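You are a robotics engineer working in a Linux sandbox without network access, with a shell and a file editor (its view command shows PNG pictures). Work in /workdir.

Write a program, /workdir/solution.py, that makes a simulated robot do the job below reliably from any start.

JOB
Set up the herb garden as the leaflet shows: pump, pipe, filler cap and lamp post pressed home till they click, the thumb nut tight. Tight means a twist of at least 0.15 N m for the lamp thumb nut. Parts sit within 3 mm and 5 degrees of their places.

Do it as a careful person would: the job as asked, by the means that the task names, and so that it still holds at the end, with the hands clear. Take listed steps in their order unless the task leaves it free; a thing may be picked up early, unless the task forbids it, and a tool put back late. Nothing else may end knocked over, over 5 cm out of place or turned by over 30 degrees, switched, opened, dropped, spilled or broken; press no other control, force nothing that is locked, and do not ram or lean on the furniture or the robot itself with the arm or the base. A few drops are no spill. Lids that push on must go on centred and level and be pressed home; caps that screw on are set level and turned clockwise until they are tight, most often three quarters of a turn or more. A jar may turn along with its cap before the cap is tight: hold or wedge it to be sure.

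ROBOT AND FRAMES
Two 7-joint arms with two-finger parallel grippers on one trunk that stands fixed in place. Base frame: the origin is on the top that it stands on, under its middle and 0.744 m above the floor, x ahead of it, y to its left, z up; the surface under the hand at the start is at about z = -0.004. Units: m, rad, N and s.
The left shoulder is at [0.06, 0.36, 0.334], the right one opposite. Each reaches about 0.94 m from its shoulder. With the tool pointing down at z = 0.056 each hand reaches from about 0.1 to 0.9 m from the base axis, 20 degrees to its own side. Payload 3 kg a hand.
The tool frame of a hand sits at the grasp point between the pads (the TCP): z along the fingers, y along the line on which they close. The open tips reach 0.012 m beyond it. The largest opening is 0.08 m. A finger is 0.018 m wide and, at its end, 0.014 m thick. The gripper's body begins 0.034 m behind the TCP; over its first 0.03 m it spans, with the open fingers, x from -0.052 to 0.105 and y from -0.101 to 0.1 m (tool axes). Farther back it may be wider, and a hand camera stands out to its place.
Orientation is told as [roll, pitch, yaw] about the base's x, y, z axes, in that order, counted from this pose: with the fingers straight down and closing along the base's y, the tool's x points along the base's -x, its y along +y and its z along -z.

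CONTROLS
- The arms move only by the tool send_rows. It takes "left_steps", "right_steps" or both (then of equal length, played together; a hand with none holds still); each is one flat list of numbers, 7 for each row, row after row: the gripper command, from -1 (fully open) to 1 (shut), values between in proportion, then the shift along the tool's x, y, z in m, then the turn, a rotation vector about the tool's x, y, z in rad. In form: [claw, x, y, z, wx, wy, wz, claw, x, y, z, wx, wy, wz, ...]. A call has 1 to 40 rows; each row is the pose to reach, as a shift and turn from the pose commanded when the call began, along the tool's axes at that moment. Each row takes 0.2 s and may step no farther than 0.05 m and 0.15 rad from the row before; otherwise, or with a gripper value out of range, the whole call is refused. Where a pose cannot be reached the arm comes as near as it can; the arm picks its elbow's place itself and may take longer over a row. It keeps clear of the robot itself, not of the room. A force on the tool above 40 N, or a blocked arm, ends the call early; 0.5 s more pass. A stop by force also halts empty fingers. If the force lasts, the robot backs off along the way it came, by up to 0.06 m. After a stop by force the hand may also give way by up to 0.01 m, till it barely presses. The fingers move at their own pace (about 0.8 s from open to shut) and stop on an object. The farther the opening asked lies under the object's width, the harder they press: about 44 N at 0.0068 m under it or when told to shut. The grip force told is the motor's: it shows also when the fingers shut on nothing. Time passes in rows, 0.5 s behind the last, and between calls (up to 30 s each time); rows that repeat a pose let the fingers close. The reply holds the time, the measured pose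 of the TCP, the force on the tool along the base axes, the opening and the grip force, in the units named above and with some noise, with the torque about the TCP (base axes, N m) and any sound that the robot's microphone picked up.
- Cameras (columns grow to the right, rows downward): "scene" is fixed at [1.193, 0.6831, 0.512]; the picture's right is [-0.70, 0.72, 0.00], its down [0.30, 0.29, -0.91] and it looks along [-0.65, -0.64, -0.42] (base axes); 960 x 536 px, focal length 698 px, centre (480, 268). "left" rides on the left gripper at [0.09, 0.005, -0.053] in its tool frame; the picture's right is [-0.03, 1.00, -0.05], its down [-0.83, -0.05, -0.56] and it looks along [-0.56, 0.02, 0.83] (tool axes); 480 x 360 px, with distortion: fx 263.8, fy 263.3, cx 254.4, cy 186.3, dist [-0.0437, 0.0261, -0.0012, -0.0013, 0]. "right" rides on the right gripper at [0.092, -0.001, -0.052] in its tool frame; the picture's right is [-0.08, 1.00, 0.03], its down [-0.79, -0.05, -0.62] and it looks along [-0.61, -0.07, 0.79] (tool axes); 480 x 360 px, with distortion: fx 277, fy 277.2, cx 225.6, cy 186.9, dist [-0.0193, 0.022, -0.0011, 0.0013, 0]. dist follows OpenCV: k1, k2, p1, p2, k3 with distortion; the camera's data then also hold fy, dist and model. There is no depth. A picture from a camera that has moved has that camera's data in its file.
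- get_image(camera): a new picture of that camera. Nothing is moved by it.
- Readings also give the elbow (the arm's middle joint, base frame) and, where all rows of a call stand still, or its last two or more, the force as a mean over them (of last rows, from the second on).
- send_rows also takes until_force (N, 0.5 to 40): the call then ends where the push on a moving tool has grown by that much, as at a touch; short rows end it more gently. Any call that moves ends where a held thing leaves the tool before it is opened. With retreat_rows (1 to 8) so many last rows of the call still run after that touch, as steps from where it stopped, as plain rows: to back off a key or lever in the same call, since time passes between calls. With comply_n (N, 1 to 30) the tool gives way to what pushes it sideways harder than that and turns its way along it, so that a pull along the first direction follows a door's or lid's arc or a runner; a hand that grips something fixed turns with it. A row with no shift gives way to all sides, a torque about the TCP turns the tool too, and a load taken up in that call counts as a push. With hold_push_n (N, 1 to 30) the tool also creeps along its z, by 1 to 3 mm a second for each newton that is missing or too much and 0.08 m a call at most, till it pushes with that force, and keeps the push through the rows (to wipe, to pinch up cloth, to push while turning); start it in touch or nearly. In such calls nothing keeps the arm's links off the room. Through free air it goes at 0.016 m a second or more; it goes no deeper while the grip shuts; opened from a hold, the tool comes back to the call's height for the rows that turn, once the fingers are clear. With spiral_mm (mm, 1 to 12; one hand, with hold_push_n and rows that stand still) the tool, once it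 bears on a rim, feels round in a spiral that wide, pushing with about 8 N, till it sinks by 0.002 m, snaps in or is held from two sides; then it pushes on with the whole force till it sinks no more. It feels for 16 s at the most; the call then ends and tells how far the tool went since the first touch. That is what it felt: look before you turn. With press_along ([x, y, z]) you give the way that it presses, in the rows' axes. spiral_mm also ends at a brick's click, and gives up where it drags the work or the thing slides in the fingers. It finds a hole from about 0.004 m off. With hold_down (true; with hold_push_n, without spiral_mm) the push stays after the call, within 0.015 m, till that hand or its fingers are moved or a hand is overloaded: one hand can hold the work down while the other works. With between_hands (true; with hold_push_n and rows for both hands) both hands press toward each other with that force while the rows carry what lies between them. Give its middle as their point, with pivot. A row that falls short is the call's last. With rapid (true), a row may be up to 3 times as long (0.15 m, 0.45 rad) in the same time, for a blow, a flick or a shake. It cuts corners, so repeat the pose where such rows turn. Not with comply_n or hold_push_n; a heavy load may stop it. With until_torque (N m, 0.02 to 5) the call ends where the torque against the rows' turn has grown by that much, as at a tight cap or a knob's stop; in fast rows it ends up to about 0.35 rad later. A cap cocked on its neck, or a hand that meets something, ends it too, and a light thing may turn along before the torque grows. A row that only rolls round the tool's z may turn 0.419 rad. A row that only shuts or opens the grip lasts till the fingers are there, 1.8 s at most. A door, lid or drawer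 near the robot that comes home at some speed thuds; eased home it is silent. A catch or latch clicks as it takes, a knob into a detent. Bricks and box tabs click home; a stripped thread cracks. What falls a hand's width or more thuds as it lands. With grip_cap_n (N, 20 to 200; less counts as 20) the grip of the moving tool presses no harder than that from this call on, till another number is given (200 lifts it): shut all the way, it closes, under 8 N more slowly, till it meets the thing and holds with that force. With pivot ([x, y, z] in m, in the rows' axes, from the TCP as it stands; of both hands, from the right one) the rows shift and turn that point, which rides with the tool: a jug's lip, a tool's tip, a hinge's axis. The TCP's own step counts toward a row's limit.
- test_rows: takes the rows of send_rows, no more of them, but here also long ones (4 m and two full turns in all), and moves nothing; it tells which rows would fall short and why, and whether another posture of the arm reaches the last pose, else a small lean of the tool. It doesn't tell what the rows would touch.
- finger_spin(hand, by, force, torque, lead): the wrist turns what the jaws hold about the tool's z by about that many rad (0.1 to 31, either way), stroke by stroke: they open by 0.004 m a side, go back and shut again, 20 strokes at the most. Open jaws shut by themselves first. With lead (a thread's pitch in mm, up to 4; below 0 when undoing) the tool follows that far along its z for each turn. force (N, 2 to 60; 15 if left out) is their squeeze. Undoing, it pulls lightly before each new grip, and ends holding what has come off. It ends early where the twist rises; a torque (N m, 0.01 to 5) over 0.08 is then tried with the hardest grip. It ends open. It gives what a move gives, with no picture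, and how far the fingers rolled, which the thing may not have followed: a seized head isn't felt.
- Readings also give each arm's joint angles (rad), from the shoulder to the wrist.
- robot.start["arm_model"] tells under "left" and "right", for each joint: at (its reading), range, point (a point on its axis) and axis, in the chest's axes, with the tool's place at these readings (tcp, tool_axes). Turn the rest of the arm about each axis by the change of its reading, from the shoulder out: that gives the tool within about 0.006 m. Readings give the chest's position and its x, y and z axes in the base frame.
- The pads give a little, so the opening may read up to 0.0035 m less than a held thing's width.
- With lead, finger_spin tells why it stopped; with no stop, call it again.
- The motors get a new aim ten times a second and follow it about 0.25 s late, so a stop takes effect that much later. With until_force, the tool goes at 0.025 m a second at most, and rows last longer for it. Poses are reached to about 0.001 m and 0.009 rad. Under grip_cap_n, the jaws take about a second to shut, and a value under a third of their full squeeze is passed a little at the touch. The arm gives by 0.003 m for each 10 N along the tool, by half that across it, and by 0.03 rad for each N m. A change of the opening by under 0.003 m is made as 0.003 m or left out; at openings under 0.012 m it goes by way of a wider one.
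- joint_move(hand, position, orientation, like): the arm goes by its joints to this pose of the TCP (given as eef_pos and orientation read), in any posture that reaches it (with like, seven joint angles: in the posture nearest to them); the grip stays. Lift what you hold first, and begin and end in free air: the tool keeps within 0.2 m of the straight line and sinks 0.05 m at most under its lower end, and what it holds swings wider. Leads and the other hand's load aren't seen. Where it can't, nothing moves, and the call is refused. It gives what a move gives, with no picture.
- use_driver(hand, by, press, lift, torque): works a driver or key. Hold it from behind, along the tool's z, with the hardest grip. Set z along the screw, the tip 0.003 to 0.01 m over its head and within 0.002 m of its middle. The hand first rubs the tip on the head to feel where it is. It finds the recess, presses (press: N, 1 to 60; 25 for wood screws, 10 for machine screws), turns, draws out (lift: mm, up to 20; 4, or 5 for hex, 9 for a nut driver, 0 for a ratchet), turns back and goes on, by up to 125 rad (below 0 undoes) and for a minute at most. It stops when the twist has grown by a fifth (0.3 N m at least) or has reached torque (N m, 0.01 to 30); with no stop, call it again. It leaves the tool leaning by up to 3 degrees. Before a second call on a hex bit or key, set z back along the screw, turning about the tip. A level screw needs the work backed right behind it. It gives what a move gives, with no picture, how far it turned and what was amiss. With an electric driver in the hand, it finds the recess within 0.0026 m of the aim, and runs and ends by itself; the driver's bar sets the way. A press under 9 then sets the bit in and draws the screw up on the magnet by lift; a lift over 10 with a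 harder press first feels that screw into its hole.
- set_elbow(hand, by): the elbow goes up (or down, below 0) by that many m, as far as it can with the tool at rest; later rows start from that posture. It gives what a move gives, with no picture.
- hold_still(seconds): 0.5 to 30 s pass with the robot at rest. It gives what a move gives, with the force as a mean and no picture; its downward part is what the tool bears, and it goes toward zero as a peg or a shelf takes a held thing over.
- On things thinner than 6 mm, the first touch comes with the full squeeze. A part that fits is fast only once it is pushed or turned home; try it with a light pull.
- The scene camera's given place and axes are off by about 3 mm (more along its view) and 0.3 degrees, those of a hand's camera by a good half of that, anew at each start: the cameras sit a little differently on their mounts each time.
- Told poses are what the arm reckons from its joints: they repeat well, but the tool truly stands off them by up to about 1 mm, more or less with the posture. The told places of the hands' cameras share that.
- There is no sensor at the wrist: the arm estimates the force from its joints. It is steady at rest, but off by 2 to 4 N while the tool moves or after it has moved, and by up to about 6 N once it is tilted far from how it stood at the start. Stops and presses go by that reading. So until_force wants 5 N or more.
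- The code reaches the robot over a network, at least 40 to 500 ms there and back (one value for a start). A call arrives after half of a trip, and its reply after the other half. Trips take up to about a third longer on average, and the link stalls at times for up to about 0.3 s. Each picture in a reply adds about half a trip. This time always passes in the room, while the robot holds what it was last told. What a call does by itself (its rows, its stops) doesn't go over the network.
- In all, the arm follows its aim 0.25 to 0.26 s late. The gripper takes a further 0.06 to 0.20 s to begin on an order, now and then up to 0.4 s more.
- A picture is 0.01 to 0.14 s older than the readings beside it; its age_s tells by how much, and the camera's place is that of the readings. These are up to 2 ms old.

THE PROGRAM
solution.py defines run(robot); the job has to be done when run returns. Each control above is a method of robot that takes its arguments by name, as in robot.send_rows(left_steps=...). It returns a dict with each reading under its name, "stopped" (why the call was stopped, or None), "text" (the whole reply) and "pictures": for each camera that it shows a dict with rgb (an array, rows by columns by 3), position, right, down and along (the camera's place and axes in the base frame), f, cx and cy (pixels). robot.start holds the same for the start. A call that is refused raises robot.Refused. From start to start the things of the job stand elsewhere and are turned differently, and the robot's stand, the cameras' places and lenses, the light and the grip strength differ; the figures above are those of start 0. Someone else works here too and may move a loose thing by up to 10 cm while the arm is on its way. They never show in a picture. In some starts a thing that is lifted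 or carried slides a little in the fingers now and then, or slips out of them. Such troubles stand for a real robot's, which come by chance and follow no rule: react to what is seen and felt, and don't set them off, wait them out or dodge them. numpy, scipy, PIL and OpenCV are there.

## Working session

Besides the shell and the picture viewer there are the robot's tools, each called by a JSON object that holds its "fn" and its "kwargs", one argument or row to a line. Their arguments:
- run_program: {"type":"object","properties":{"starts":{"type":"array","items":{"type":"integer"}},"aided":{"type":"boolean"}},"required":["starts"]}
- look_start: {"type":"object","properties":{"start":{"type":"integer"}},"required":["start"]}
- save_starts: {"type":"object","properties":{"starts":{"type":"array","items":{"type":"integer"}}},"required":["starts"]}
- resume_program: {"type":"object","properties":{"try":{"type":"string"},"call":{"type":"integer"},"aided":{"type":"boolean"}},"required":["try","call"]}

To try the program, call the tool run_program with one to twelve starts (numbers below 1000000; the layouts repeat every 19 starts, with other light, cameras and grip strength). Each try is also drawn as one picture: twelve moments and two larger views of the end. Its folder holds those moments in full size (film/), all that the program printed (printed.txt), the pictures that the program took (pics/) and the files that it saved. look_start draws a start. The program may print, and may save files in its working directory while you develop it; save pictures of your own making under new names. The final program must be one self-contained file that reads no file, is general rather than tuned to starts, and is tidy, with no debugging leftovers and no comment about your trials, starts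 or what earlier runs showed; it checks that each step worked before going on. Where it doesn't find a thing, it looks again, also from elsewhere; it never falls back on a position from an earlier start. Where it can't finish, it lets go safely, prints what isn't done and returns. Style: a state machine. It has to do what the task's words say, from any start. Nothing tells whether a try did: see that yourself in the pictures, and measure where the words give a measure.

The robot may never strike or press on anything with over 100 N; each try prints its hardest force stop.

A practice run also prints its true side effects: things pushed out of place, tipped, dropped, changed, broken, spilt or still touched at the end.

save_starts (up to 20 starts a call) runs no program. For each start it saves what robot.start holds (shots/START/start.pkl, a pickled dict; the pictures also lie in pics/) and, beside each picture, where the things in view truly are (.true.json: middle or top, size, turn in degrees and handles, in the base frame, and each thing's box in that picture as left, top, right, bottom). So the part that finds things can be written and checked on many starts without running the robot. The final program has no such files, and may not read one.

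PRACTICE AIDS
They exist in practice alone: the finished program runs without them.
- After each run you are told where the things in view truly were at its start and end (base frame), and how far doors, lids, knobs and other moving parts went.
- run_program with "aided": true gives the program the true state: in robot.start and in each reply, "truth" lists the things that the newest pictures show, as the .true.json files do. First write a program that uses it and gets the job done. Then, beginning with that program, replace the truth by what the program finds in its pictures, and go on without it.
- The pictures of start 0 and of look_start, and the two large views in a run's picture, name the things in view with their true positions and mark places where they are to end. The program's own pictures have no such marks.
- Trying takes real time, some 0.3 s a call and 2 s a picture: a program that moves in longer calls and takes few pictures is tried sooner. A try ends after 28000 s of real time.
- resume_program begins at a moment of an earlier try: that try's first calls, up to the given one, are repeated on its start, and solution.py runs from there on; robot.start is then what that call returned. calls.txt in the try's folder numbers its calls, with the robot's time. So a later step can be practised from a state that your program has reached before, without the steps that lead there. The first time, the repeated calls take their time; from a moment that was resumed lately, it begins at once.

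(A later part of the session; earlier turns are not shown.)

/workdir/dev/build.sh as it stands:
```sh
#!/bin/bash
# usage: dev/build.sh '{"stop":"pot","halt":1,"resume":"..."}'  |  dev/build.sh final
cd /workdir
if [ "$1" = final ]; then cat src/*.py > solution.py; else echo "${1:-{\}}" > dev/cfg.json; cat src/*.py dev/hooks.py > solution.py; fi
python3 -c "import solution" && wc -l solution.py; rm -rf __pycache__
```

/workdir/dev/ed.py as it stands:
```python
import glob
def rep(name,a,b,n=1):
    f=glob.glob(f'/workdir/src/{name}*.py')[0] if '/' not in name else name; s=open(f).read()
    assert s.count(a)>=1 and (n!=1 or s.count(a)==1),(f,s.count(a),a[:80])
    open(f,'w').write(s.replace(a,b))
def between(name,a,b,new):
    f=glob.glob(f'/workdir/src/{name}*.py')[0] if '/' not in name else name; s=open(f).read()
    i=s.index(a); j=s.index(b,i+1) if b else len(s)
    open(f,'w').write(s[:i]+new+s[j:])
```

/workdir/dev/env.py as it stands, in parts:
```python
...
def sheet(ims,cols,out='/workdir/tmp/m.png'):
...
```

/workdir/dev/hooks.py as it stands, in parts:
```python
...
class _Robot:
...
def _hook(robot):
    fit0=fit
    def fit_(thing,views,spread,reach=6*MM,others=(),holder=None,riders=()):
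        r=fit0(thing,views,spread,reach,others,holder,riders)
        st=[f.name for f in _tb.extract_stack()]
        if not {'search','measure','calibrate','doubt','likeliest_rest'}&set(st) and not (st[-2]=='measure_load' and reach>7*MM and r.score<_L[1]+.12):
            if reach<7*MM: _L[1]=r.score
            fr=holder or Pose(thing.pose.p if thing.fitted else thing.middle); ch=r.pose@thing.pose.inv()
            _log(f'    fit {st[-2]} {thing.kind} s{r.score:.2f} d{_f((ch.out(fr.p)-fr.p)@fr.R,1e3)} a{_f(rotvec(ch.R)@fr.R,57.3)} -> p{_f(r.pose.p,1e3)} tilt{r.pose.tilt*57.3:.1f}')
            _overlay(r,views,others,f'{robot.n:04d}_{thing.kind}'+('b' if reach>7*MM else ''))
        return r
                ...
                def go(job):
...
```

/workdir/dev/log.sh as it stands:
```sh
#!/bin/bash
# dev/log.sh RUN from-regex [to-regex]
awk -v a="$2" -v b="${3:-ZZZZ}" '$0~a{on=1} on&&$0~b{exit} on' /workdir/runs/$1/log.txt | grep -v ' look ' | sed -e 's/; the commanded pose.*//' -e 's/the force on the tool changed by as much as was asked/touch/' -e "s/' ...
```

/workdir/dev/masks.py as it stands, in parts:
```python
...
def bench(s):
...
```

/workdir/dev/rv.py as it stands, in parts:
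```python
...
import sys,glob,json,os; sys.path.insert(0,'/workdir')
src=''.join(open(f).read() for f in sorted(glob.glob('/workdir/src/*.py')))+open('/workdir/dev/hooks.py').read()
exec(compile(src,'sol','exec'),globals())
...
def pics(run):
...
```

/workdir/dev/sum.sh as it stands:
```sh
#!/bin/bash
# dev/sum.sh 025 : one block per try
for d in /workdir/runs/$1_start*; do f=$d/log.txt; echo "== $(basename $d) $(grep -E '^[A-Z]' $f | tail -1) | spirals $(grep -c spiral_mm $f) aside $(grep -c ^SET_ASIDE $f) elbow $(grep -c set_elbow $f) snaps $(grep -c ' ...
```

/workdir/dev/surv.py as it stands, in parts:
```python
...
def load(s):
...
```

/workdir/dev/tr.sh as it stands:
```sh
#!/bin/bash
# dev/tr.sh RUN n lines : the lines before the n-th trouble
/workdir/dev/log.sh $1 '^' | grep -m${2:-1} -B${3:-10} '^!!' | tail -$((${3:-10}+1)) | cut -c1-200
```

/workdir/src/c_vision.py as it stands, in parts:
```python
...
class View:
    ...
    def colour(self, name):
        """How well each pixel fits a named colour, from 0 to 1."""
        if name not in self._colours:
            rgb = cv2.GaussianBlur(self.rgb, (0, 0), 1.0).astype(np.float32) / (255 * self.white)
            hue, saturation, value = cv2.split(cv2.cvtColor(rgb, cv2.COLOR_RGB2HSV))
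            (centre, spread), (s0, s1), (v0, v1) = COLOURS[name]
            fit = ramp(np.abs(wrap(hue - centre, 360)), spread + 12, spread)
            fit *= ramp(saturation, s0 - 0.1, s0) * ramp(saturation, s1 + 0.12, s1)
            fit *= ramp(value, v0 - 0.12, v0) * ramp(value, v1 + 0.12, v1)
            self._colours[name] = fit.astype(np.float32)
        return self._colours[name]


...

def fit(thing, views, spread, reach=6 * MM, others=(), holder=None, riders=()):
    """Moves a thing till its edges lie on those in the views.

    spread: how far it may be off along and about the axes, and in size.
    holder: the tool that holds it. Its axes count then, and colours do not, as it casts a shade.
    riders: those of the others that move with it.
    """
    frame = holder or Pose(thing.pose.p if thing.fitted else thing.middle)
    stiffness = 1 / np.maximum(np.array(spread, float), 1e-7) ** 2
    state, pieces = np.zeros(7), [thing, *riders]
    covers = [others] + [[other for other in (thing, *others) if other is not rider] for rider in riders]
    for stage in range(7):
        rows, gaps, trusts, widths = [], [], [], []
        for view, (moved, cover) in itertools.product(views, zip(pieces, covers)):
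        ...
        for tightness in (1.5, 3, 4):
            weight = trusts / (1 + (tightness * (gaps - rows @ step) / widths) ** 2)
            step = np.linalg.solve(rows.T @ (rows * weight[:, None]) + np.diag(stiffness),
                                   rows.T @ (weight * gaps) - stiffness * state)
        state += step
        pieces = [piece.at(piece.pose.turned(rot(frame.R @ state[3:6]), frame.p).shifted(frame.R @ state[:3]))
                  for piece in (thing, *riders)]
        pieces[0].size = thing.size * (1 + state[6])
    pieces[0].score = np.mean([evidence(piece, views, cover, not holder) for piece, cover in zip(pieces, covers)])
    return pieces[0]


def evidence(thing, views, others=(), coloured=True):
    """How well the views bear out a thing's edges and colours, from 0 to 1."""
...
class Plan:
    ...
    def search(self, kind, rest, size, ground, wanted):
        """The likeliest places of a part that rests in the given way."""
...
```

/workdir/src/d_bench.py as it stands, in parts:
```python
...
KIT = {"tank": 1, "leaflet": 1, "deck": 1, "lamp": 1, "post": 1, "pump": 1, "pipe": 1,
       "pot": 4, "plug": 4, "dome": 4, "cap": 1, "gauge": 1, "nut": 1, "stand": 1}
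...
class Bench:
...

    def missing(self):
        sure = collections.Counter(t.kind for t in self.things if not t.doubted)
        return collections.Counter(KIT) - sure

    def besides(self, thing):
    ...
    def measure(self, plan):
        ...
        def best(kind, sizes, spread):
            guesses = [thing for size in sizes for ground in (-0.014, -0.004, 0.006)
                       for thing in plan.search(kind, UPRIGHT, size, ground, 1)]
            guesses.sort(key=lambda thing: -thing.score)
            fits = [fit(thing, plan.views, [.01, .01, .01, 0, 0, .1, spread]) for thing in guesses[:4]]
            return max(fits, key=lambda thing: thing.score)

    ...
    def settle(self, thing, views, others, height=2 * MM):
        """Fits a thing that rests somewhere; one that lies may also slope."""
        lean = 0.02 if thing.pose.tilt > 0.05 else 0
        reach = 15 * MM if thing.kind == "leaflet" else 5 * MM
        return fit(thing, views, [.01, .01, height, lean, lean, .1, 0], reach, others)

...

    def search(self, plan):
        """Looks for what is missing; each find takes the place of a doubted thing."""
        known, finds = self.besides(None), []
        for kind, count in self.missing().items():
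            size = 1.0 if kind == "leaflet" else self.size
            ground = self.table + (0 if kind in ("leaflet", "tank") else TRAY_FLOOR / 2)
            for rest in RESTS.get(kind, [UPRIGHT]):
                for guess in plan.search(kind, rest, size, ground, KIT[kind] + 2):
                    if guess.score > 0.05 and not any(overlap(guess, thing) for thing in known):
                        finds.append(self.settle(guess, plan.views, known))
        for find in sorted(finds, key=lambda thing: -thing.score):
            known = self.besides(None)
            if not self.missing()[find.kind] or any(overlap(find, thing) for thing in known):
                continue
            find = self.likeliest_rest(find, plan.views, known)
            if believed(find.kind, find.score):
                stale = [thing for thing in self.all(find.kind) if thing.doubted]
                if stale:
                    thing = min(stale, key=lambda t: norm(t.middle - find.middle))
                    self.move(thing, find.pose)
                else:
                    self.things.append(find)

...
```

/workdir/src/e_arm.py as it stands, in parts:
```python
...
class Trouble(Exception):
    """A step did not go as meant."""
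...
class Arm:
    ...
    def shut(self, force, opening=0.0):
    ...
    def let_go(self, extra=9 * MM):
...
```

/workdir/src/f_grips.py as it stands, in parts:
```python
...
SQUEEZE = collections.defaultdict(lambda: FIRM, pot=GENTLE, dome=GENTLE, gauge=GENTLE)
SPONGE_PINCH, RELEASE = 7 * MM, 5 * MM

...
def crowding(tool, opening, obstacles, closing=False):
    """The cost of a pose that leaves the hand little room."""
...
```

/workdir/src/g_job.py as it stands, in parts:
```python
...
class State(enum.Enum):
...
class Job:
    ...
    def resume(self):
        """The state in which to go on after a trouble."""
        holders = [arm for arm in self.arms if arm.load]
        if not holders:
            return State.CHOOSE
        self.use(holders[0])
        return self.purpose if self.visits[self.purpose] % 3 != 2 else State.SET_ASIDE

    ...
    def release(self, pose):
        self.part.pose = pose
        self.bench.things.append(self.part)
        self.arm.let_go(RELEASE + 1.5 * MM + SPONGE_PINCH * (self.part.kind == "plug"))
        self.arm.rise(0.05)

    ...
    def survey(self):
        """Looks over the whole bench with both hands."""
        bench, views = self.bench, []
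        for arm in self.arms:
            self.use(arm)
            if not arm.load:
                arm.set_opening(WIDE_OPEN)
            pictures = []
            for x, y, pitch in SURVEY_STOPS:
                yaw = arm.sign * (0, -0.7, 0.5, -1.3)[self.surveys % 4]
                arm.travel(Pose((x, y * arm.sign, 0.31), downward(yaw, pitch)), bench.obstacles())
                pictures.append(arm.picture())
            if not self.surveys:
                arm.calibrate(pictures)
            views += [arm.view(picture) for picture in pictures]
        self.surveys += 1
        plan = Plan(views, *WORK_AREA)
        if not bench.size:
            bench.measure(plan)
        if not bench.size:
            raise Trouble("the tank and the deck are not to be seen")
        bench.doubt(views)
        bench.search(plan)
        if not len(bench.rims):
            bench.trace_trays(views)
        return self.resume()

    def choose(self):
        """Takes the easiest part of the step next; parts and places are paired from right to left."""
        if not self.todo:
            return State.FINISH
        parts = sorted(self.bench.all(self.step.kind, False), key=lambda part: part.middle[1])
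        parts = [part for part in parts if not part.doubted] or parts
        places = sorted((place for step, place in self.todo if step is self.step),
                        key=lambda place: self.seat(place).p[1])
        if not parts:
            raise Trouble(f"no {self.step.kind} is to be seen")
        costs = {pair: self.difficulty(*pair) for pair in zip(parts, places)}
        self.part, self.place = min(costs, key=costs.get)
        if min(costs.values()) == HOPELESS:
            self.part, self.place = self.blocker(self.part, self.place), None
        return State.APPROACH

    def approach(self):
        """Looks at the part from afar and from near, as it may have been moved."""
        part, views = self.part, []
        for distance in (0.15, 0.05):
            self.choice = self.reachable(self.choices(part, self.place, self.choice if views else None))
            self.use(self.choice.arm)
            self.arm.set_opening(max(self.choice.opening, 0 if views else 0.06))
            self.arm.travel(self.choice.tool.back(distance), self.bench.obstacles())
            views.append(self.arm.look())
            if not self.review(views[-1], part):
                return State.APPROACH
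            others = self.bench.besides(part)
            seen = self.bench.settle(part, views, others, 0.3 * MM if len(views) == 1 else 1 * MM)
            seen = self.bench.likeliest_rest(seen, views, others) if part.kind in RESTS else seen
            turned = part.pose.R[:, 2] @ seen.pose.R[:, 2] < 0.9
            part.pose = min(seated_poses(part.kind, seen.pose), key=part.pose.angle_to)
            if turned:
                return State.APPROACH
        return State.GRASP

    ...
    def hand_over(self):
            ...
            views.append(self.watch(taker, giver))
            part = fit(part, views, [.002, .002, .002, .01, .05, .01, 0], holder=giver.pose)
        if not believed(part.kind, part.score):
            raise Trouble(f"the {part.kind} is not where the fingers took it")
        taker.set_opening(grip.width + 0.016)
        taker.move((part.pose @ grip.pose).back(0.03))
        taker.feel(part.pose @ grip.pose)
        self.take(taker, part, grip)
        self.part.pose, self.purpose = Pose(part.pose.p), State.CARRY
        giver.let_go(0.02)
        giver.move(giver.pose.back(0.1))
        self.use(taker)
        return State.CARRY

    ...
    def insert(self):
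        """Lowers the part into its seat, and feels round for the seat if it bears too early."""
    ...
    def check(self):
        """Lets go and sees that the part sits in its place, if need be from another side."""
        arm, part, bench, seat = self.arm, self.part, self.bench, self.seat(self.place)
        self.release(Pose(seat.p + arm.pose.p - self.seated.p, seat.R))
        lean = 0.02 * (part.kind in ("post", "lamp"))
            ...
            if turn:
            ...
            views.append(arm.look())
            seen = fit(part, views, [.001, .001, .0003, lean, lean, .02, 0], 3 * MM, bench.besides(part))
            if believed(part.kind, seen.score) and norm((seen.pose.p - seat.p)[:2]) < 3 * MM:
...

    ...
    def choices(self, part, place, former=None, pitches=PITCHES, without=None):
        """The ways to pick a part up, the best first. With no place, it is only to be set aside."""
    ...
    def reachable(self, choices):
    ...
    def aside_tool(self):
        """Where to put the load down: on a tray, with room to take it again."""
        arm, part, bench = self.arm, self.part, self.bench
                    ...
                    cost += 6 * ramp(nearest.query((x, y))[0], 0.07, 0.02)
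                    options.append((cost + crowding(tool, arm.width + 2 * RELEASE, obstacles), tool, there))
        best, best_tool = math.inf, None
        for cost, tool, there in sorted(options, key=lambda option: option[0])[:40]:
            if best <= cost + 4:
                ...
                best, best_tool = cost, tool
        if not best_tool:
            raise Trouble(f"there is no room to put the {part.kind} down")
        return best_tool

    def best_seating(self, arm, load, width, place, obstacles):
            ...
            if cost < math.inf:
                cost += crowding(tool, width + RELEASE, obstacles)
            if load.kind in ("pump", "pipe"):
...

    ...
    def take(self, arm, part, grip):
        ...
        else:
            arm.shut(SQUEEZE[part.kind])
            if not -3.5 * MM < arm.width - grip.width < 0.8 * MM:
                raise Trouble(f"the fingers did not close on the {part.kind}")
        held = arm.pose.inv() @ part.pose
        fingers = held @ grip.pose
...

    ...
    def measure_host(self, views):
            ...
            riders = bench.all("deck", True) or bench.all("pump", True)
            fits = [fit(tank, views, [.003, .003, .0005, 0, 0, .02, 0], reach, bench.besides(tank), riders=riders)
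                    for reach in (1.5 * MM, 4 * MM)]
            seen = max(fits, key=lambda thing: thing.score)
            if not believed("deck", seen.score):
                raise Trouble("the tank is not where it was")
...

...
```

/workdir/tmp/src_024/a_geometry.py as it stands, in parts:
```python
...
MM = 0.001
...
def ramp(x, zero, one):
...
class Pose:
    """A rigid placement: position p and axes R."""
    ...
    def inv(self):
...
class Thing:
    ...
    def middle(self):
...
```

{"fn": "run_program", "kwargs": {
  "starts": [19,20,23,29],
  "aided": true
}}

```text
start 19: the program ran to its end; ended at 252 s after 167 calls; force stops 0; side effects: hg deck is still touched; picture: runs/025_start19/film.png
truly, at the start (base frame, m): herb garden tank middle [0.446, 0.039, 0.038], turned -81.0 degrees; planting deck middle [0.511, -0.349, 0.015], turned 2.0 degrees; net pot middle [0.626, -0.209, 0.026], turned -99.0 degrees; seed plug middle [0.609, -0.155, 0.031]; sprouting dome middle [0.636, -0.079, 0.02], turned 59.0 degrees; net pot middle [0.461, -0.246, 0.026], turned -8.0 degrees; seed plug middle [0.522, -0.172, 0.031]; sprouting dome middle [0.383, -0.234, 0.019], turned 83.0 degrees; net pot middle [0.56, -0.221, 0.026], turned 150.0 degrees; seed plug middle [0.48, -0.154, 0.031]; sprouting dome middle [0.642, -0.015, 0.02], turned 128.0 degrees; net pot middle [0.68, 0.13, 0.026], turned -18.0 degrees; seed plug middle [0.239, -0.25, 0.027]; sprouting dome middle [0.659, 0.055, 0.02], turned -171.0 degrees; water gauge middle [0.684, 0.265, 0.039], turned -168.0 degrees; grow lamp middle [0.501, 0.406, 0.011], turned 177.0 degrees
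truly, at the end (base frame, m): herb garden tank middle [0.446, 0.039, 0.038], turned -81.0 degrees; planting deck middle [0.401, -0.252, 0.302], turned -106.0 degrees; net pot middle [0.626, -0.209, 0.026], turned -99.0 degrees; seed plug middle [0.609, -0.155, 0.031]; sprouting dome middle [0.636, -0.079, 0.02], turned 59.0 degrees; net pot middle [0.461, -0.246, 0.026], turned -8.0 degrees; seed plug middle [0.522, -0.172, 0.031]; sprouting dome middle [0.383, -0.234, 0.019], turned 83.0 degrees; net pot middle [0.56, -0.221, 0.026], turned 150.0 degrees; seed plug middle [0.48, -0.154, 0.031]; sprouting dome middle [0.642, -0.015, 0.02], turned 128.0 degrees; net pot middle [0.68, 0.13, 0.026], turned -18.0 degrees; seed plug middle [0.239, -0.25, 0.027]; sprouting dome middle [0.659, 0.055, 0.02], turned -171.0 degrees; water gauge middle [0.684, 0.265, 0.039], turned -168.0 degrees; grow lamp middle [0.501, 0.406, 0.011], turned 177.0 degrees
carry: the tank is not where it was
carry: the tank is not where it was
set_aside: there is no room to put the deck down
set_aside: there is no room to put the deck down

start 20: the program ran to its end; ended at 294 s after 186 calls; force stops 0; side effects: hg deck is still touched; picture: runs/025_start20/film.png
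truly, at the start (base frame, m): herb garden tank middle [0.443, -0.021, 0.039], turned 84.0 degrees; planting deck middle [0.485, -0.399, 0.016], turned -10.0 degrees; net pot middle [0.555, -0.297, 0.027], turned 43.0 degrees; seed plug middle [0.455, -0.23, 0.033]; sprouting dome middle [0.614, -0.317, 0.021], turned -177.0 degrees; net pot middle [0.629, -0.086, 0.027], turned 68.0 degrees; seed plug middle [0.612, -0.252, 0.033]; sprouting dome middle [0.594, -0.145, 0.021], turned -58.0 degrees; net pot middle [0.641, -0.024, 0.027], turned 29.0 degrees; seed plug middle [0.503, -0.243, 0.033]; sprouting dome middle [0.465, -0.294, 0.021], turned 172.0 degrees; net pot middle [0.637, 0.048, 0.027], turned -5.0 degrees; seed plug middle [0.301, -0.187, 0.029]; water gauge middle [0.716, 0.138, 0.04], turned 2.0 degrees; grow lamp middle [0.56, 0.331, 0.013], turned 167.0 degrees; water pump middle [0.655, 0.263, 0.028], turned 134.0 degrees
truly, at the end (base frame, m): herb garden tank middle [0.443, -0.021, 0.039], turned 84.0 degrees; planting deck middle [0.436, -0.259, 0.304], turned 74.0 degrees; net pot middle [0.555, -0.297, 0.027], turned 43.0 degrees; seed plug middle [0.455, -0.23, 0.033]; sprouting dome middle [0.614, -0.317, 0.021], turned -177.0 degrees; net pot middle [0.629, -0.086, 0.027], turned 68.0 degrees; seed plug middle [0.612, -0.252, 0.033]; sprouting dome middle [0.594, -0.145, 0.021], turned -58.0 degrees; net pot middle [0.641, -0.024, 0.027], turned 29.0 degrees; seed plug middle [0.503, -0.243, 0.033]; sprouting dome middle [0.465, -0.294, 0.021], turned 172.0 degrees; net pot middle [0.637, 0.048, 0.027], turned -5.0 degrees; seed plug middle [0.301, -0.187, 0.029]; water gauge middle [0.716, 0.138, 0.04], turned 2.0 degrees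; grow lamp middle [0.56, 0.331, 0.013], turned 167.0 degrees; water pump middle [0.419, -0.077, 0.034], turned 84.0 degrees
carry: the tank is not where it was
carry: the tank is not where it was
set_aside: there is no room to put the deck down
set_aside: there is no room to put the deck down

start 23: the program ran to its end; ended at 1013 s after 534 calls; force stops 1, the hardest at 40 N; side effects: none; picture: runs/025_start23/film.png
truly, at the start (base frame, m): herb garden tank middle [0.393, -0.02, 0.032], turned 74.0 degrees; planting deck middle [0.419, -0.422, 0.012], turned 157.0 degrees; net pot middle [0.517, -0.193, 0.021], turned -105.0 degrees; seed plug middle [0.57, -0.289, 0.026]; sprouting dome middle [0.565, -0.121, 0.016], turned -128.0 degrees; net pot middle [0.535, -0.36, 0.022], turned -177.0 degrees; seed plug middle [0.444, -0.288, 0.026]; sprouting dome middle [0.474, -0.331, 0.016], turned -78.0 degrees; net pot middle [0.559, -0.059, 0.021], turned -26.0 degrees; seed plug middle [0.425, -0.255, 0.026]; sprouting dome middle [0.39, -0.311, 0.016], turned -124.0 degrees; net pot middle [0.32, -0.276, 0.022], turned 128.0 degrees; seed plug middle [0.284, -0.181, 0.022]; sprouting dome middle [0.589, 0.002, 0.016], turned 57.0 degrees; water gauge middle [0.666, 0.116, 0.032], turned -171.0 degrees; grow lamp middle [0.549, 0.296, 0.008], turned 171.0 degrees
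truly, at the end (base frame, m): herb garden tank middle [0.393, -0.02, 0.032], turned 74.0 degrees; planting deck middle [0.407, -0.024, 0.073], turned 74.0 degrees; net pot middle [0.435, -0.001, 0.052], turned -16.0 degrees; seed plug middle [0.402, -0.114, 0.061]; sprouting dome middle [0.435, -0.001, 0.085], turned -145.0 degrees; net pot middle [0.402, -0.114, 0.052], turned 167.0 degrees; seed plug middle [0.419, -0.058, 0.061]; sprouting dome middle [0.402, -0.114, 0.085], turned -49.0 degrees; net pot middle [0.452, 0.055, 0.052], turned 3.0 degrees; seed plug middle [0.436, -0.001, 0.061]; sprouting dome middle [0.418, -0.058, 0.085], turned -96.0 degrees; net pot middle [0.419, -0.058, 0.052], turned -156.0 degrees; seed plug middle [0.452, 0.055, 0.061]; sprouting dome middle [0.452, 0.054, 0.085], turned 131.0 degrees; water gauge middle [0.35, -0.111, 0.048], turned -142.0 degrees; grow lamp middle [0.549, 0.296, 0.008], turned 171.0 degrees
grasp: the fingers did not close on the pot
approach: the cap is gone
approach: the cap is gone
check: the post does not sit in its place

start 29: the program ran to its end; ended at 772 s after 400 calls; force stops 0; side effects: hg sponge1 on the floor; picture: runs/025_start29/film.png
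truly, at the start (base frame, m): herb garden tank middle [0.435, -0.045, 0.04], turned 109.0 degrees; planting deck middle [0.611, -0.398, 0.016], turned 11.0 degrees; net pot middle [0.582, 0.291, 0.028], turned 9.0 degrees; seed plug middle [0.701, -0.197, 0.033]; sprouting dome middle [0.685, -0.264, 0.021], turned -56.0 degrees; net pot middle [0.467, -0.324, 0.028], turned 123.0 degrees; seed plug middle [0.596, -0.23, 0.033]; sprouting dome middle [0.553, -0.304, 0.021], turned 18.0 degrees; net pot middle [0.636, 0.044, 0.028], turned -156.0 degrees; seed plug middle [0.517, -0.228, 0.033]; sprouting dome middle [0.691, -0.111, 0.021], turned -9.0 degrees; net pot middle [0.654, 0.113, 0.028], turned -53.0 degrees; seed plug middle [0.474, -0.257, 0.033]; sprouting dome middle [0.691, -0.02, 0.021], turned -6.0 degrees; water gauge middle [0.651, 0.271, 0.041], turned -171.0 degrees; grow lamp middle [0.436, 0.316, 0.013], turned -164.0 degrees
truly, at the end (base frame, m): herb garden tank middle [0.434, -0.045, 0.04], turned 108.0 degrees; planting deck middle [0.449, -0.04, 0.086], turned 108.0 degrees; net pot middle [0.439, 0.061, 0.063], turned -46.0 degrees; seed plug middle [0.46, -0.002, 0.072]; sprouting dome middle [0.493, 0.228, 0.022], turned -117.0 degrees; net pot middle [0.502, -0.127, 0.063], turned 142.0 degrees; sprouting dome middle [0.553, -0.304, 0.021], turned 18.0 degrees; net pot middle [0.481, -0.064, 0.063], turned 178.0 degrees; seed plug middle [0.481, -0.064, 0.072]; sprouting dome middle [0.691, -0.111, 0.021], turned -9.0 degrees; net pot middle [0.461, -0.002, 0.063], turned -110.0 degrees; seed plug middle [0.502, -0.127, 0.072]; sprouting dome middle [0.691, -0.02, 0.021], turned -6.0 degrees; water gauge middle [0.361,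 0.265, 0.041], turned -171.0 degrees; grow lamp middle [0.436, 0.316, 0.013], turned -164.0 degrees; riser pipe middle [0.437, -0.106, 0.074], turned -177.0 degrees
approach: the pump is out of reach
check: the plug does not sit in its place
choose: there is no way to take the plug
choose: there is no way to take the plug
```

```bash
cd /workdir && dev/sum.sh 025; dev/tr.sh 025_start19 1 7; for n in 1 2 4; do echo; dev/tr.sh 025_start23 $n $((n==4?22:8)); done
```

```text
== 025_start19 SET_ASIDE deck call 167 t252 wall515 | spirals 1 aside 2 elbow 0 snaps 2
    SURVEY pump 0     size 1.046 table -3.4 missing {} (-1.4,-1.5,0.7) (-0.8,1.0,0.3)
    CARRY deck 85 !! TROUBLE the tank is not where it was
    SURVEY deck 91     size 1.046 table -3.4 missing {'deck': 1} (-1.4,-1.5,0.7) (-0.8,1.0,0.3)
    CARRY deck 113 !! TROUBLE the tank is not where it was
    SURVEY deck 119     size 1.046 table -3.4 missing {'deck': 1} (-1.4,-1.5,0.7) (-0.8,1.0,0.3)
    SET_ASIDE deck 141 !! TROUBLE there is no room to put the deck down
    SURVEY deck 145     size 1.046 table -3.4 missing {'deck': 1} (-1.4,-1.5,0.7) (-0.8,1.0,0.3)
    SET_ASIDE deck 167 !! TROUBLE there is no room to put the deck down
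== 025_start20 SET_ASIDE deck call 186 t294 wall581 | spirals 1 aside 3 elbow 0 snaps 2
    SURVEY pump 0     size 1.047 table -2.7 missing {} (-0.6,1.0,0.3) (2.2,-2.5,-1.8)
    CARRY deck 104 !! TROUBLE the tank is not where it was
    SURVEY deck 110     size 1.047 table -2.7 missing {'deck': 1} (-0.6,1.0,0.3) (2.2,-2.5,-1.8)
    CARRY deck 132 !! TROUBLE the tank is not where it was
    SURVEY deck 138     size 1.047 table -2.7 missing {'deck': 1} (-0.6,1.0,0.3) (2.2,-2.5,-1.8)
    SET_ASIDE deck 160 !! TROUBLE there is no room to put the deck down
    SURVEY deck 164     size 1.047 table -2.7 missing {'deck': 1} (-0.6,1.0,0.3) (2.2,-2.5,-1.8)
    SET_ASIDE deck 186 !! TROUBLE there is no room to put the deck down
== 025_start23 CHECK post call 528 t1003 wall1929 | spirals 0 aside 0 elbow 6 snaps 4
    SURVEY pump 0     size 0.927 table -5.7 missing {} (-1.3,-0.8,0.7) (0.3,1.9,1.3)
    GRASP pot 126 !! TROUBLE the fingers did not close on the pot
    SURVEY pot 134     size 0.927 table -5.7 missing {} (-1.3,-0.8,0.7) (0.3,1.9,1.3)
    APPROACH cap 392 !! TROUBLE the cap is gone
    SURVEY cap 400     size 0.927 table -5.7 missing {} (-1.3,-0.8,0.7) (0.3,1.9,1.3)
    APPROACH cap 422 !! TROUBLE the cap is gone
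    SURVEY cap 431     size 0.927 table -5.7 missing {'cap': 1} (-1.3,-0.8,0.7) (0.3,1.9,1.3)
    CHECK post 528 !! TROUBLE the post does not sit in its place
== 025_start29 CHOOSE plug call 400 t771 wall1489 | spirals 1 aside 2 elbow 1 snaps 2
    SURVEY pump 0     size 1.045 table -2.4 missing {} (-0.8,0.2,-0.9) (-0.3,-0.8,-1.1)
    APPROACH pump 22 !! TROUBLE the pump is out of reach
    SURVEY pump 30     size 1.045 table -2.4 missing {} (-0.8,0.2,-0.9) (-0.3,-0.8,-1.1)
    CHECK plug 299 !! TROUBLE the plug does not sit in its place
    SURVEY plug 309   322 t640 R n5  p(450.2,-420.8,309.6) F(-0,-1,-0) w80.0 g0 >> heard: thud, thud
    SURVEY plug 309     size 1.045 table -2.4 missing {'plug': 1} (-0.8,0.2,-0.9) (-0.3,-0.8,-1.1)
    CHOOSE plug 373 !! TROUBLE there is no way to take the plug
    SURVEY plug 378     size 1.045 table -2.4 missing {'plug': 1} (-0.8,0.2,-0.9) (-0.3,-0.8,-1.1)
  84 t147 R n2 {grip_cap_n: 200} p(510.4,-330.0,23.8) F(-2,1,2) w9.6 g30
  85 t148 R n4  p(510.3,-330.2,73.3) F(-1,0,-1) w9.6 g30
CARRY deck call 85 t148 wall271
  86 t152 R n16  p(298.3,17.8,294.6) F(2,-0,-1) w9.6 g30
    fit load deck s0.76 d(0,-0.5,0.5) a(0,0,0) -> p(281.1,14.5,271.5) tilt0.2
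    fit host tank s0.29 d(0.4,-1.7,0) a(0,0,-0.2) -> p(430.5,35.5,-3.2)
    fit host tank s0.28 d(0.4,-1.7,0) a(0,0,-0.2) -> p(430.5,35.5,-3.2)
!! TROUBLE the tank is not where it was

    fit settle pot s0.90 d(0.8,-0.5,0) a(0,0,0) -> p(319.8,-276.0,-2.0)
  125 t261 R n7  p(325.3,-264.8,100.4) F(-1,-1,0) w48.8 g0
    fit settle pot s0.88 d(0,0,0) a(0,0,0) -> p(319.8,-276.0,-2.1)
GRASP pot call 126 t261 wall448
    choice right cost2.1 carry w35.0 open49 gc2.0 tool(319.8,-276.0,51.6) polar(0.31,0.27,0.05,-0.17,0.19,-0.05)
  127 t264 R n3  p(323.4,-268.3,85.5) F(-0,-1,-0) w48.8 g0.1
  128 t267 R n9 {uf: 6} p(319.2,-275.8,51.0) F(0,-1,-2) w48.8 g0
  129 t268 R n2 {grip_cap_n: 20} p(318.9,-275.9,51.4) F(1,-0,0) w37.6 g16
!! TROUBLE the fingers did not close on the pot

  389 t750 L n9 {uf: 6} p(451.5,54.1,95.0) F(-3,-1,0) w43.3 g18 >> stopped in row 8: touch
CHECK dome call 389 t750 wall1495
  390 t752 L n2  p(451.4,54.1,95.0) F(-2,-1,0) w49.3 g0
  391 t753 L n4  p(449.8,54.0,144.4) F(-2,-2,-1) w49.3 g0.1
    fit check dome s0.83 d(-0.4,0,0) a(0,0,0) -> p(451.2,53.8,67.3)
CHOOSE cap call 392 t753 wall1507
APPROACH cap call 392 t753 wall1507
  394 t759 L n10  p(687.6,241.3,171.9) F(-4,-0,0) w60.4 g0
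!! TROUBLE the cap is gone

    fit load post s0.59 d(0,0.2,0.2) a(0,0,0) -> p(335.0,-3.0,168.6) tilt0.2
    fit host tank s0.84 d(0.8,1.0,0.1) a(0,0,-0.1) -> p(406.2,-23.3,-5.0)
    fit host tank s0.84 d(0.8,1.0,0.1) a(0,0,-0.1) -> p(406.2,-23.3,-5.0)
  522 t990 R n5  p(335.3,-2.1,251.6) F(0,-2,1) w12.8 g30
    fit load post s0.60 d(0,0,0.2) a(0,0,0) -> p(335.7,-1.9,84.0) tilt0.2
    fit host tank s0.79 d(0,0.1,0) a(0,0,0.1) -> p(406.2,-23.1,-5.0)
    fit host tank s0.79 d(0,0.1,0) a(0,0,0.1) -> p(406.2,-23.1,-5.0)
INSERT post call 523 t990 wall1883
    seated(335.4,-2.2,204.4) polar(0.91,0.45,0.20,0.00,0.00,1.16) seat(335.6,-2.5,36.8)
  524 t993 R n3  p(335.1,-2.2,241.5) F(1,-1,-1) w12.8 g30
  525 t996 R n8 {uf: 6} p(335.4,-2.9,230.8) F(0,-1,0) w12.8 g30
  526 t998 R n7 {uf: 6} p(335.7,-2.2,211.6) F(0,-3,0) w12.8 g30
  527 t1000 R n9 {uf: 6} p(335.7,-2.4,205.8) F(1,-0,1) w12.8 g30 >> stopped in row 7: touch
PRESS post call 527 t1000 wall1908
  528 t1003 R n21 {uf: 22} p(335.7,-2.5,204.3) F(-1,-3,0) w12.8 g30 >> heard: snap stopped in row 11: touch
CHECK post call 528 t1003 wall1929
  529 t1005 R n2  p(335.7,-2.5,204.3) F(-1,0,-2) w19.7 g0.1
  530 t1006 R n4  p(335.7,-2.0,255.2) F(-1,0,-1) w19.7 g0.1
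    fit check post s0.00 d(0,0.1,0) a(-0.2,-0.1,-0.2) -> p(335.9,-2.7,36.7) tilt0.2
  532 t1009 Rset_elbow n0 {by: 0.04372091916237664} p(335.8,-1.9,254.3) F(1,0,-2) w19.7 g0
  533 t1012 R n9  p(335.9,-2.4,304.3) F(0,-0,-2) w19.7 g0
    fit check post s0.28 d(-0.6,0.5,-0.1) a(0,0.1,-0.4) -> p(335.3,-2.3,36.6) tilt0.1
!! TROUBLE the post does not sit in its place
```

```bash
cd /workdir && dev/tr.sh 025_start29 1 4 | cut -c1-260; dev/log.sh 025_start29 'GRASP plug call 28' 'SURVEY' | cut -c1-170; dev/log.sh 025_start23 'call 422' 'INSERT' | grep -v ' t[0-9]* [LR] n[0-9]*  p' | cut -c1-170; cat > tmp/t2.py <<'E'
import sys; sys.path.insert(0,'/workdir/dev')
from rv import *
ims=[]
def ov(run,name): return cv2.resize(np.array(Image.open(sorted(glob.glob(f'/workdir/runs/{run}/ov/{name}*'))[0])),(600,450),interpolation=cv2.INTER_AREA)
def pic(run,n): return cv2.resize(np.array(Image.open(pics(run)[n][1]).convert('RGB')),(600,450))
ims=[ov('025_start19','0087_tank'),ov('025_start23','0531_post'),ov('025_start23','0534_post'),pic('025_start23',395),pic('025_start23',min(k for k in pics('025_start23') if k>422)),pic('025_start29',min(k for k in pics('025_start29') if k>299))]
sheet(ims,3)
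E
python3 tmp/t2.py
```

```text
CHOOSE pump call 22 t31 wall92
APPROACH pump call 22 t31 wall93
  24 t64 R n10  p(597.1,-318.4,174.7) F(1,1,-0) w66.0 g0
    fit settle pump s0.61 d(0.9,-0.9,-0.1) a(-0.1,-0.2,-3.3) -> p(614.4,-271.6,19.0) tilt90.2
!! TROUBLE the pump is out of reach
GRASP plug call 287 t581 wall1033
    choice right cost0.3 carry w26.9 open41 gc0.0 tool(596.5,-229.7,64.6) polar(0.24,0.55,0.06,0.00,0.00,0.02)
  288 t583 R n3  p(596.2,-229.2,99.9) F(1,1,1) w41.2 g0.2
  289 t585 R n9 {uf: 6} p(596.3,-229.5,64.9) F(0,0,0) w41.2 g0.1
  290 t588 R n2 {grip_cap_n: 20} p(596.2,-229.5,65.0) F(-0,1,0) w18.6 g2.1
  291 t589 R n4  p(596.0,-229.6,114.8) F(0,-1,-1) w18.6 g1.9
CARRY plug call 291 t589 wall1049
  292 t592 R n11  p(481.4,-63.2,252.2) F(-0,1,-2) w18.6 g2.1
    fit load plug s0.47 d(0,-0.1,0) a(0,0,0) -> p(481.5,-62.9,189.2)
    fit host tank s0.87 d(-0.2,0.1,-0.2) a(0,0,-0.1) -> p(448.8,-39.5,-1.3)
    fit host tank s0.87 d(-0.2,0.1,-0.2) a(0,0,-0.1) -> p(448.8,-39.5,-1.3)
    fit host deck s0.82 d(-0.2,0,0) a(0,0,0.1) -> p(447.9,-39.5,71.7)
  294 t595 R n5  p(480.4,-64.1,166.8) F(0,0,2) w18.6 g2.4
    fit load plug s0.42 d(0,-0.1,0) a(0,0,0) -> p(480.2,-64.1,103.9)
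    fit host tank s0.87 d(0.1,0,-0.1) a(0,0,0) -> p(448.9,-39.5,-1.4)
    fit host tank s0.87 d(0.1,0,-0.1) a(0,0,0) -> p(448.9,-39.5,-1.4)
    fit host deck s0.88 d(0.1,0.1,0) a(0,0,0) -> p(448.2,-39.5,71.6)
INSERT plug call 295 t595 wall1068
    seated(480.6,-63.2,104.2) polar(0.61,0.51,0.10,0.00,-0.00,-0.03) seat(480.8,-63.3,41.2)
  296 t597 R n3  p(480.6,-63.0,157.0) F(1,-1,3) w18.6 g2.2
  297 t600 R n8 {uf: 6} p(481.1,-63.0,145.6) F(2,-1,1) w18.6 g2.1
  298 t603 R n12 {uf: 6} p(480.9,-63.4,110.6) F(0,1,0) w18.6 g2.5
  299 t605 R n6 {uf: 6} p(480.9,-62.8,103.9) F(-1,-0,1) w18.6 g2.2
CHECK plug call 299 t605 wall1111
  300 t606 R n2  p(480.9,-62.8,103.8) F(-1,-0,1) w31.6 g0
  301 t608 R n4  p(480.3,-63.4,153.1) F(0,-1,-1) w31.6 g0.1
    fit check plug s0.12 d(-0.5,0.3,0) a(0,0,0) -> p(480.5,-62.5,40.8)
  303 t611 R n9  p(481.1,-63.4,203.0) F(2,1,-1) w31.6 g0.1
    fit check plug s0.09 d(-0.4,0.7,0) a(0,0,0) -> p(480.6,-62.2,40.9)
!! TROUBLE the plug does not sit in its place
RECOVER plug call 304 t611 wall1146
  305 t613 Ljoint_move n0  p(439.2,579.4,310.2) F(-0,-1,-0) w44.6 g0.1
  306 t614 L n2  p(439.2,579.4,310.1) F(-0,-1,-0) w53.6 g0.1
  307 t616 Rjoint_move n0  p(481.1,-63.4,202.9) F(2,1,-1) w31.6 g0
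  308 t617 R n2  p(481.1,-63.4,202.8) F(2,1,-1) w40.4 g0
  309 t619 R n4  p(481.3,-63.2,272.9) F(-0,2,-2) w40.4 g0
CHOOSE cap call 422 t802 wall1560
APPROACH cap call 422 t802 wall1561
!! TROUBLE the cap is gone
RECOVER cap call 426 t811 wall1570
  427 t813 Ljoint_move n0  p(687.1,243.1,171.6) F(-2,-3,0) w59.0 g0.1
  430 t818 Rjoint_move n0  p(440.7,-580.6,310.0) F(0,0,-1) w80.1 g0.1
SURVEY cap call 431 t820 wall1578
  443 t838 Rset_elbow n0 {by: 0.06128256262595588} p(440.3,-580.5,310.1) F(1,1,-1) w80.1 g0
    size 0.927 table -5.7 missing {cap: 1} (-1.3,-0.8,0.7) (0.3,1.9,1.3)
CHOOSE cap call 453 t851 wall1615
APPROACH cap call 453 t851 wall1615
    fit settle cap s0.85 d(0.7,1.1,0) a(0,0,0) -> p(687.3,244.3,-0.5)
    fit settle cap s0.87 d(0.1,-0.2,-0.7) a(0,0,0) -> p(687.5,244.1,-1.2)
GRASP cap call 460 t864 wall1630
    choice left cost3.8 carry w31.7 open46 gc0.0 tool(687.5,244.1,21.5) polar(-0.18,0.64,0.02,0.00,-0.00,-1.13)
  462 t869 L n9 {uf: 6} p(687.4,244.1,21.0) F(-1,-2,-0) w45.6 g0.1
  463 t871 L n2 {grip_cap_n: 200} p(687.4,244.1,21.2) F(-1,-2,0) w30.9 g30
CARRY cap call 464 t872 wall1640
    fit load cap s0.48 d(0,0,0.2) a(0,0,0) -> p(403.6,69.4,164.8) tilt0.2
    fit host tank s0.84 d(0.3,-0.3,0) a(0,0,0.1) -> p(405.8,-24.2,-5.2)
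    fit host tank s0.84 d(0.3,-0.3,0) a(0,0,0.1) -> p(405.8,-24.2,-5.2)
    fit host deck s0.76 d(0.5,0.2,0) a(0,0,0.3) -> p(406.4,-24.3,59.9)
    fit load cap s0.59 d(0,0,0.1) a(0,0,0) -> p(403.7,69.6,79.7) tilt0.1
    fit host tank s0.83 d(0.1,-0.1,0) a(0,0,0) -> p(405.9,-24.3,-5.2)
    fit host tank s0.83 d(0.1,-0.1,0) a(0,0,0) -> p(405.9,-24.3,-5.2)
    fit host deck s0.81 d(0,-0.1,0) a(0,0,0) -> p(406.5,-24.5,59.9)
```

View /workdir/tmp/m.png

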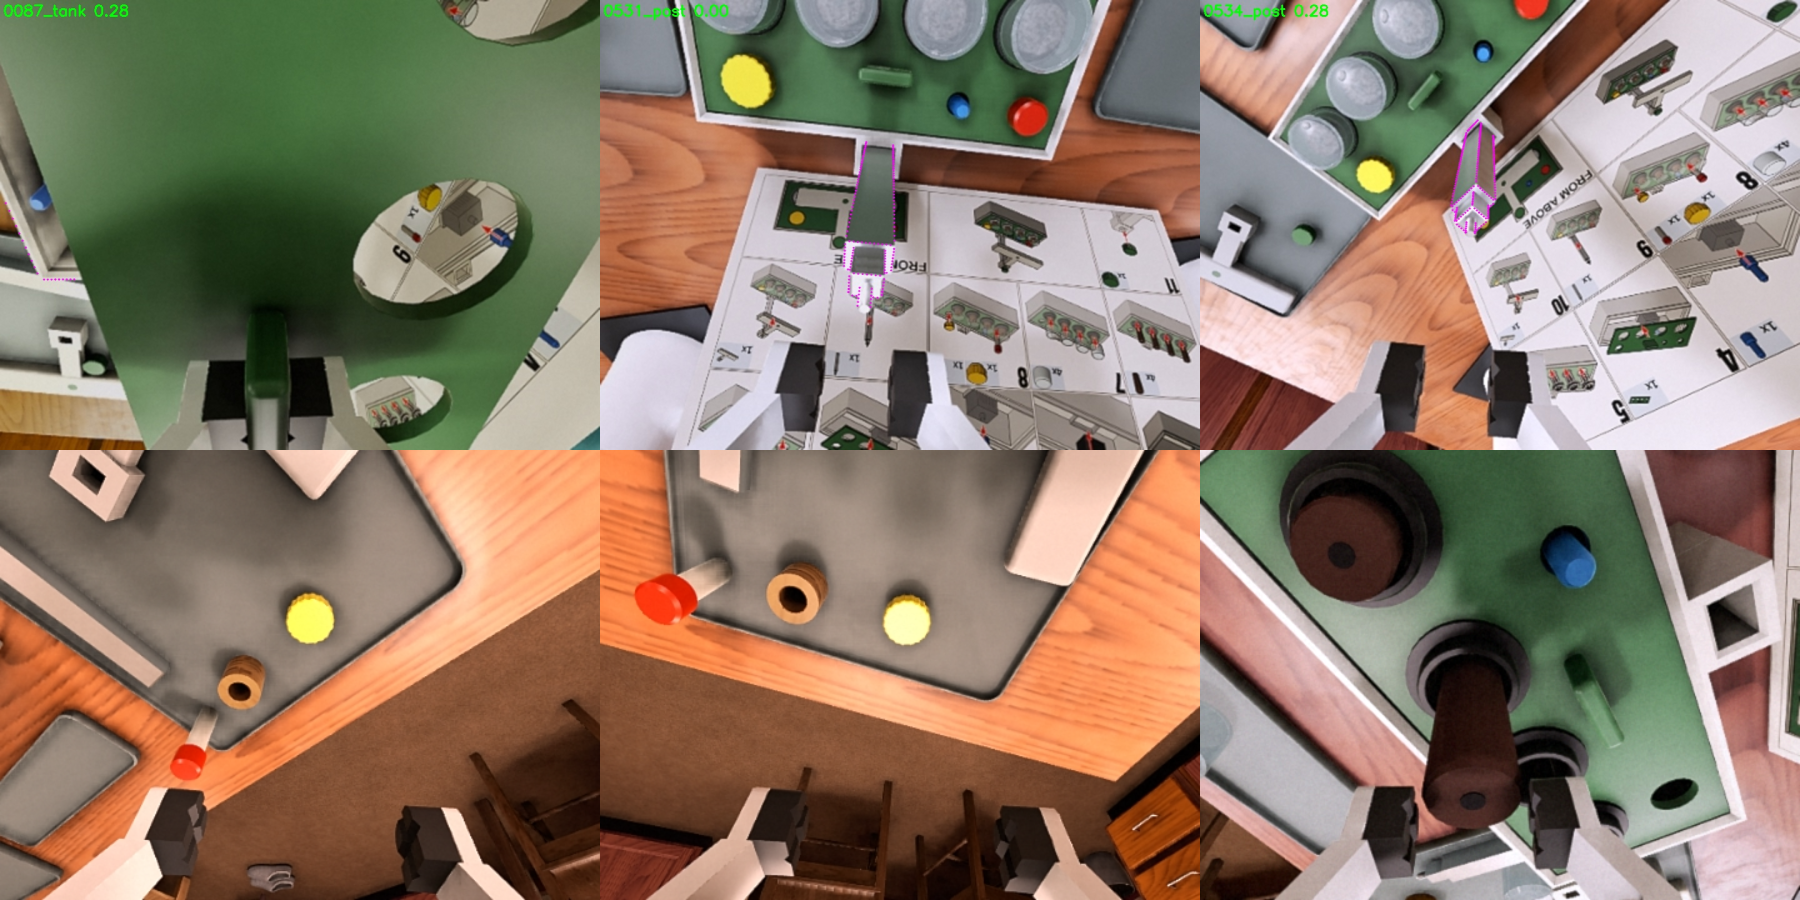

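```bash
cd /workdir && cat > tmp/p.py <<'E'
import sys; sys.path.insert(0,'/workdir/dev')
from ed import *
rep('c','''            rgb = cv2.GaussianBlur(self.rgb, (0, 0), 1.0).astype(np.float32) / (255 * self.white)
''','''            raw = cv2.GaussianBlur(self.rgb, (0, 0), 1.0).astype(np.float32) / 255
            rgb = raw / self.white
            rgb += ramp(raw, 0.95, 0.99) * (rgb.max(-1, keepdims=True) - rgb)  # burnt-out channels
''')
rep('c','holder=None, riders=()):','holder=None, riders=(), coloured=False):')
rep('c','''    holder: the tool that holds it. Its axes count then, and colours do not, as it casts a shade.
''','''    holder: the tool that holds it, whose axes count then.
''')
rep('c','''    pieces[0].score = np.mean([evidence(piece, views, cover, not holder) for piece, cover in zip(pieces, covers)])
''','''    pieces[0].score = evidence(pieces[0], views, others, coloured)
''')
rep('d','[.01, .01, .01, 0, 0, .1, spread]) for thing in guesses[:4]]','[.01, .01, .01, 0, 0, .1, spread], coloured=True)\n                    for thing in guesses[:4]]')
rep('d','[.01, .01, height, lean, lean, .1, 0], reach, others)','[.01, .01, height, lean, lean, .1, 0], reach, others, coloured=True)')
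rep('g','3 * MM, bench.besides(part))','3 * MM, bench.besides(part),\n                       coloured=not lean)')
rep('g','''            fits = [fit(tank, views, [.003, .003, .0005, 0, 0, .02, 0], reach, bench.besides(tank), riders=riders)
                    for reach in (1.5 * MM, 4 * MM)]
            seen = max(fits, key=lambda thing: thing.score)
''','''            fits = []
            for reach in (2 * MM, 5 * MM):
                if not fits or fits[0].score < 0.78:
                    fits.append(fit(tank, views, [.003, .003, .0005, 0, 0, .02, 0], reach,
                                    bench.besides(tank), riders=riders))
            seen = max(fits, key=lambda thing: thing.score)
''')
rep('/workdir/dev/hooks.py','holder=None,riders=()):\n        r=fit0(thing,views,spread,reach,others,holder,riders)','holder=None,**kw):\n        r=fit0(thing,views,spread,reach,others,holder,**kw)')
rep('g','''            arm.shut(SQUEEZE[part.kind])
''','''            arm.shut(SQUEEZE[part.kind])
            if arm.width > grip.width:
                arm.shut(SQUEEZE[part.kind])
''')
rep('g','''            self.choice = self.reachable(self.choices(part, self.place, self.choice if views else None))
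''','''            choices = self.choices(part, self.place, self.choice if views else None)
            if not choices or views and choices[0].cost > self.choice.cost + 12:
                return State.CHOOSE
            self.choice = self.reachable(choices)
''')
rep('g','''                return State.APPROACH
            others''','''                return State.CHOOSE
            others''')
rep('g','''            if turned:
                return State.APPROACH''','''            if turned:
                return State.CHOOSE''')
rep('g','bench.search(plan)\n','bench.search(plan, [arm.load.kind for arm in self.arms if arm.load])\n')
rep('d','''    def missing(self):
        sure = collections.Counter(t.kind for t in self.things if not t.doubted)
        return collections.Counter(KIT) - sure
''','''    def missing(self, held=()):
        sure = [thing.kind for thing in self.things if not thing.doubted]
        return collections.Counter(KIT) - collections.Counter([*sure, *held])
''')
rep('d','def search(self, plan):','def search(self, plan, held=()):')
rep('d','in self.missing().items()','in self.missing(held).items()')
rep('d','if not self.missing()[find.kind]','if not self.missing(held)[find.kind]')
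rep('f','SPONGE_PINCH, RELEASE = 7 * MM, 5 * MM','''SPONGE_PINCH = 7 * MM
# How much the fingers open to let go. The sponge can cling to a pad till its pot strips it off.
RELEASE = collections.defaultdict(lambda: 6.5 * MM, plug=28 * MM)''')
rep('g','self.arm.let_go(RELEASE + 1.5 * MM + SPONGE_PINCH * (self.part.kind == "plug"))','self.arm.let_go(RELEASE[self.part.kind])')
rep('g','arm.width + 2 * RELEASE, obstacles','arm.width + RELEASE[part.kind] + 4 * MM, obstacles')
rep('g','crowding(tool, width + RELEASE, obstacles)','crowding(tool, width + RELEASE[load.kind] - 1 * MM, obstacles)')
rep('g','''        best, best_tool = math.inf, None
''','''        best, best_tool = math.inf, part.pose @ arm.load.pose.inv()
''')
rep('g','''        if not best_tool:
            raise Trouble(f"there is no room to put the {part.kind} down")
''','')
rep('g','on a tray, with room to take it again."""','on a tray, with room to take it again, else where it was."""')
rep('g','''        self.part.pose, self.purpose = Pose(part.pose.p), State.CARRY
''','''        self.part.pose, self.purpose = Pose((*self.part.middle[:2], self.part.foot)), State.CARRY
''')
E
python3 tmp/p.py; dev/build.sh '{"halt":1,"stop":"plug","resume":"/workdir/runs/025_start29/st/0299_check_plug.pkl"}'; cat > tmp/t2.py <<'E'
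import sys; sys.path.insert(0,'/workdir/dev')
from rv import *
P=pics('025_start29')
sheet([cv2.resize(np.array(Image.open(P[n][1]).convert('RGB'))[160:,100:400],(450,300)) for n in [k for k in P if 294<k<324 and P[k][0]=='right']],4)
E
python3 tmp/t2.py
```

```text
1892 solution.py
```

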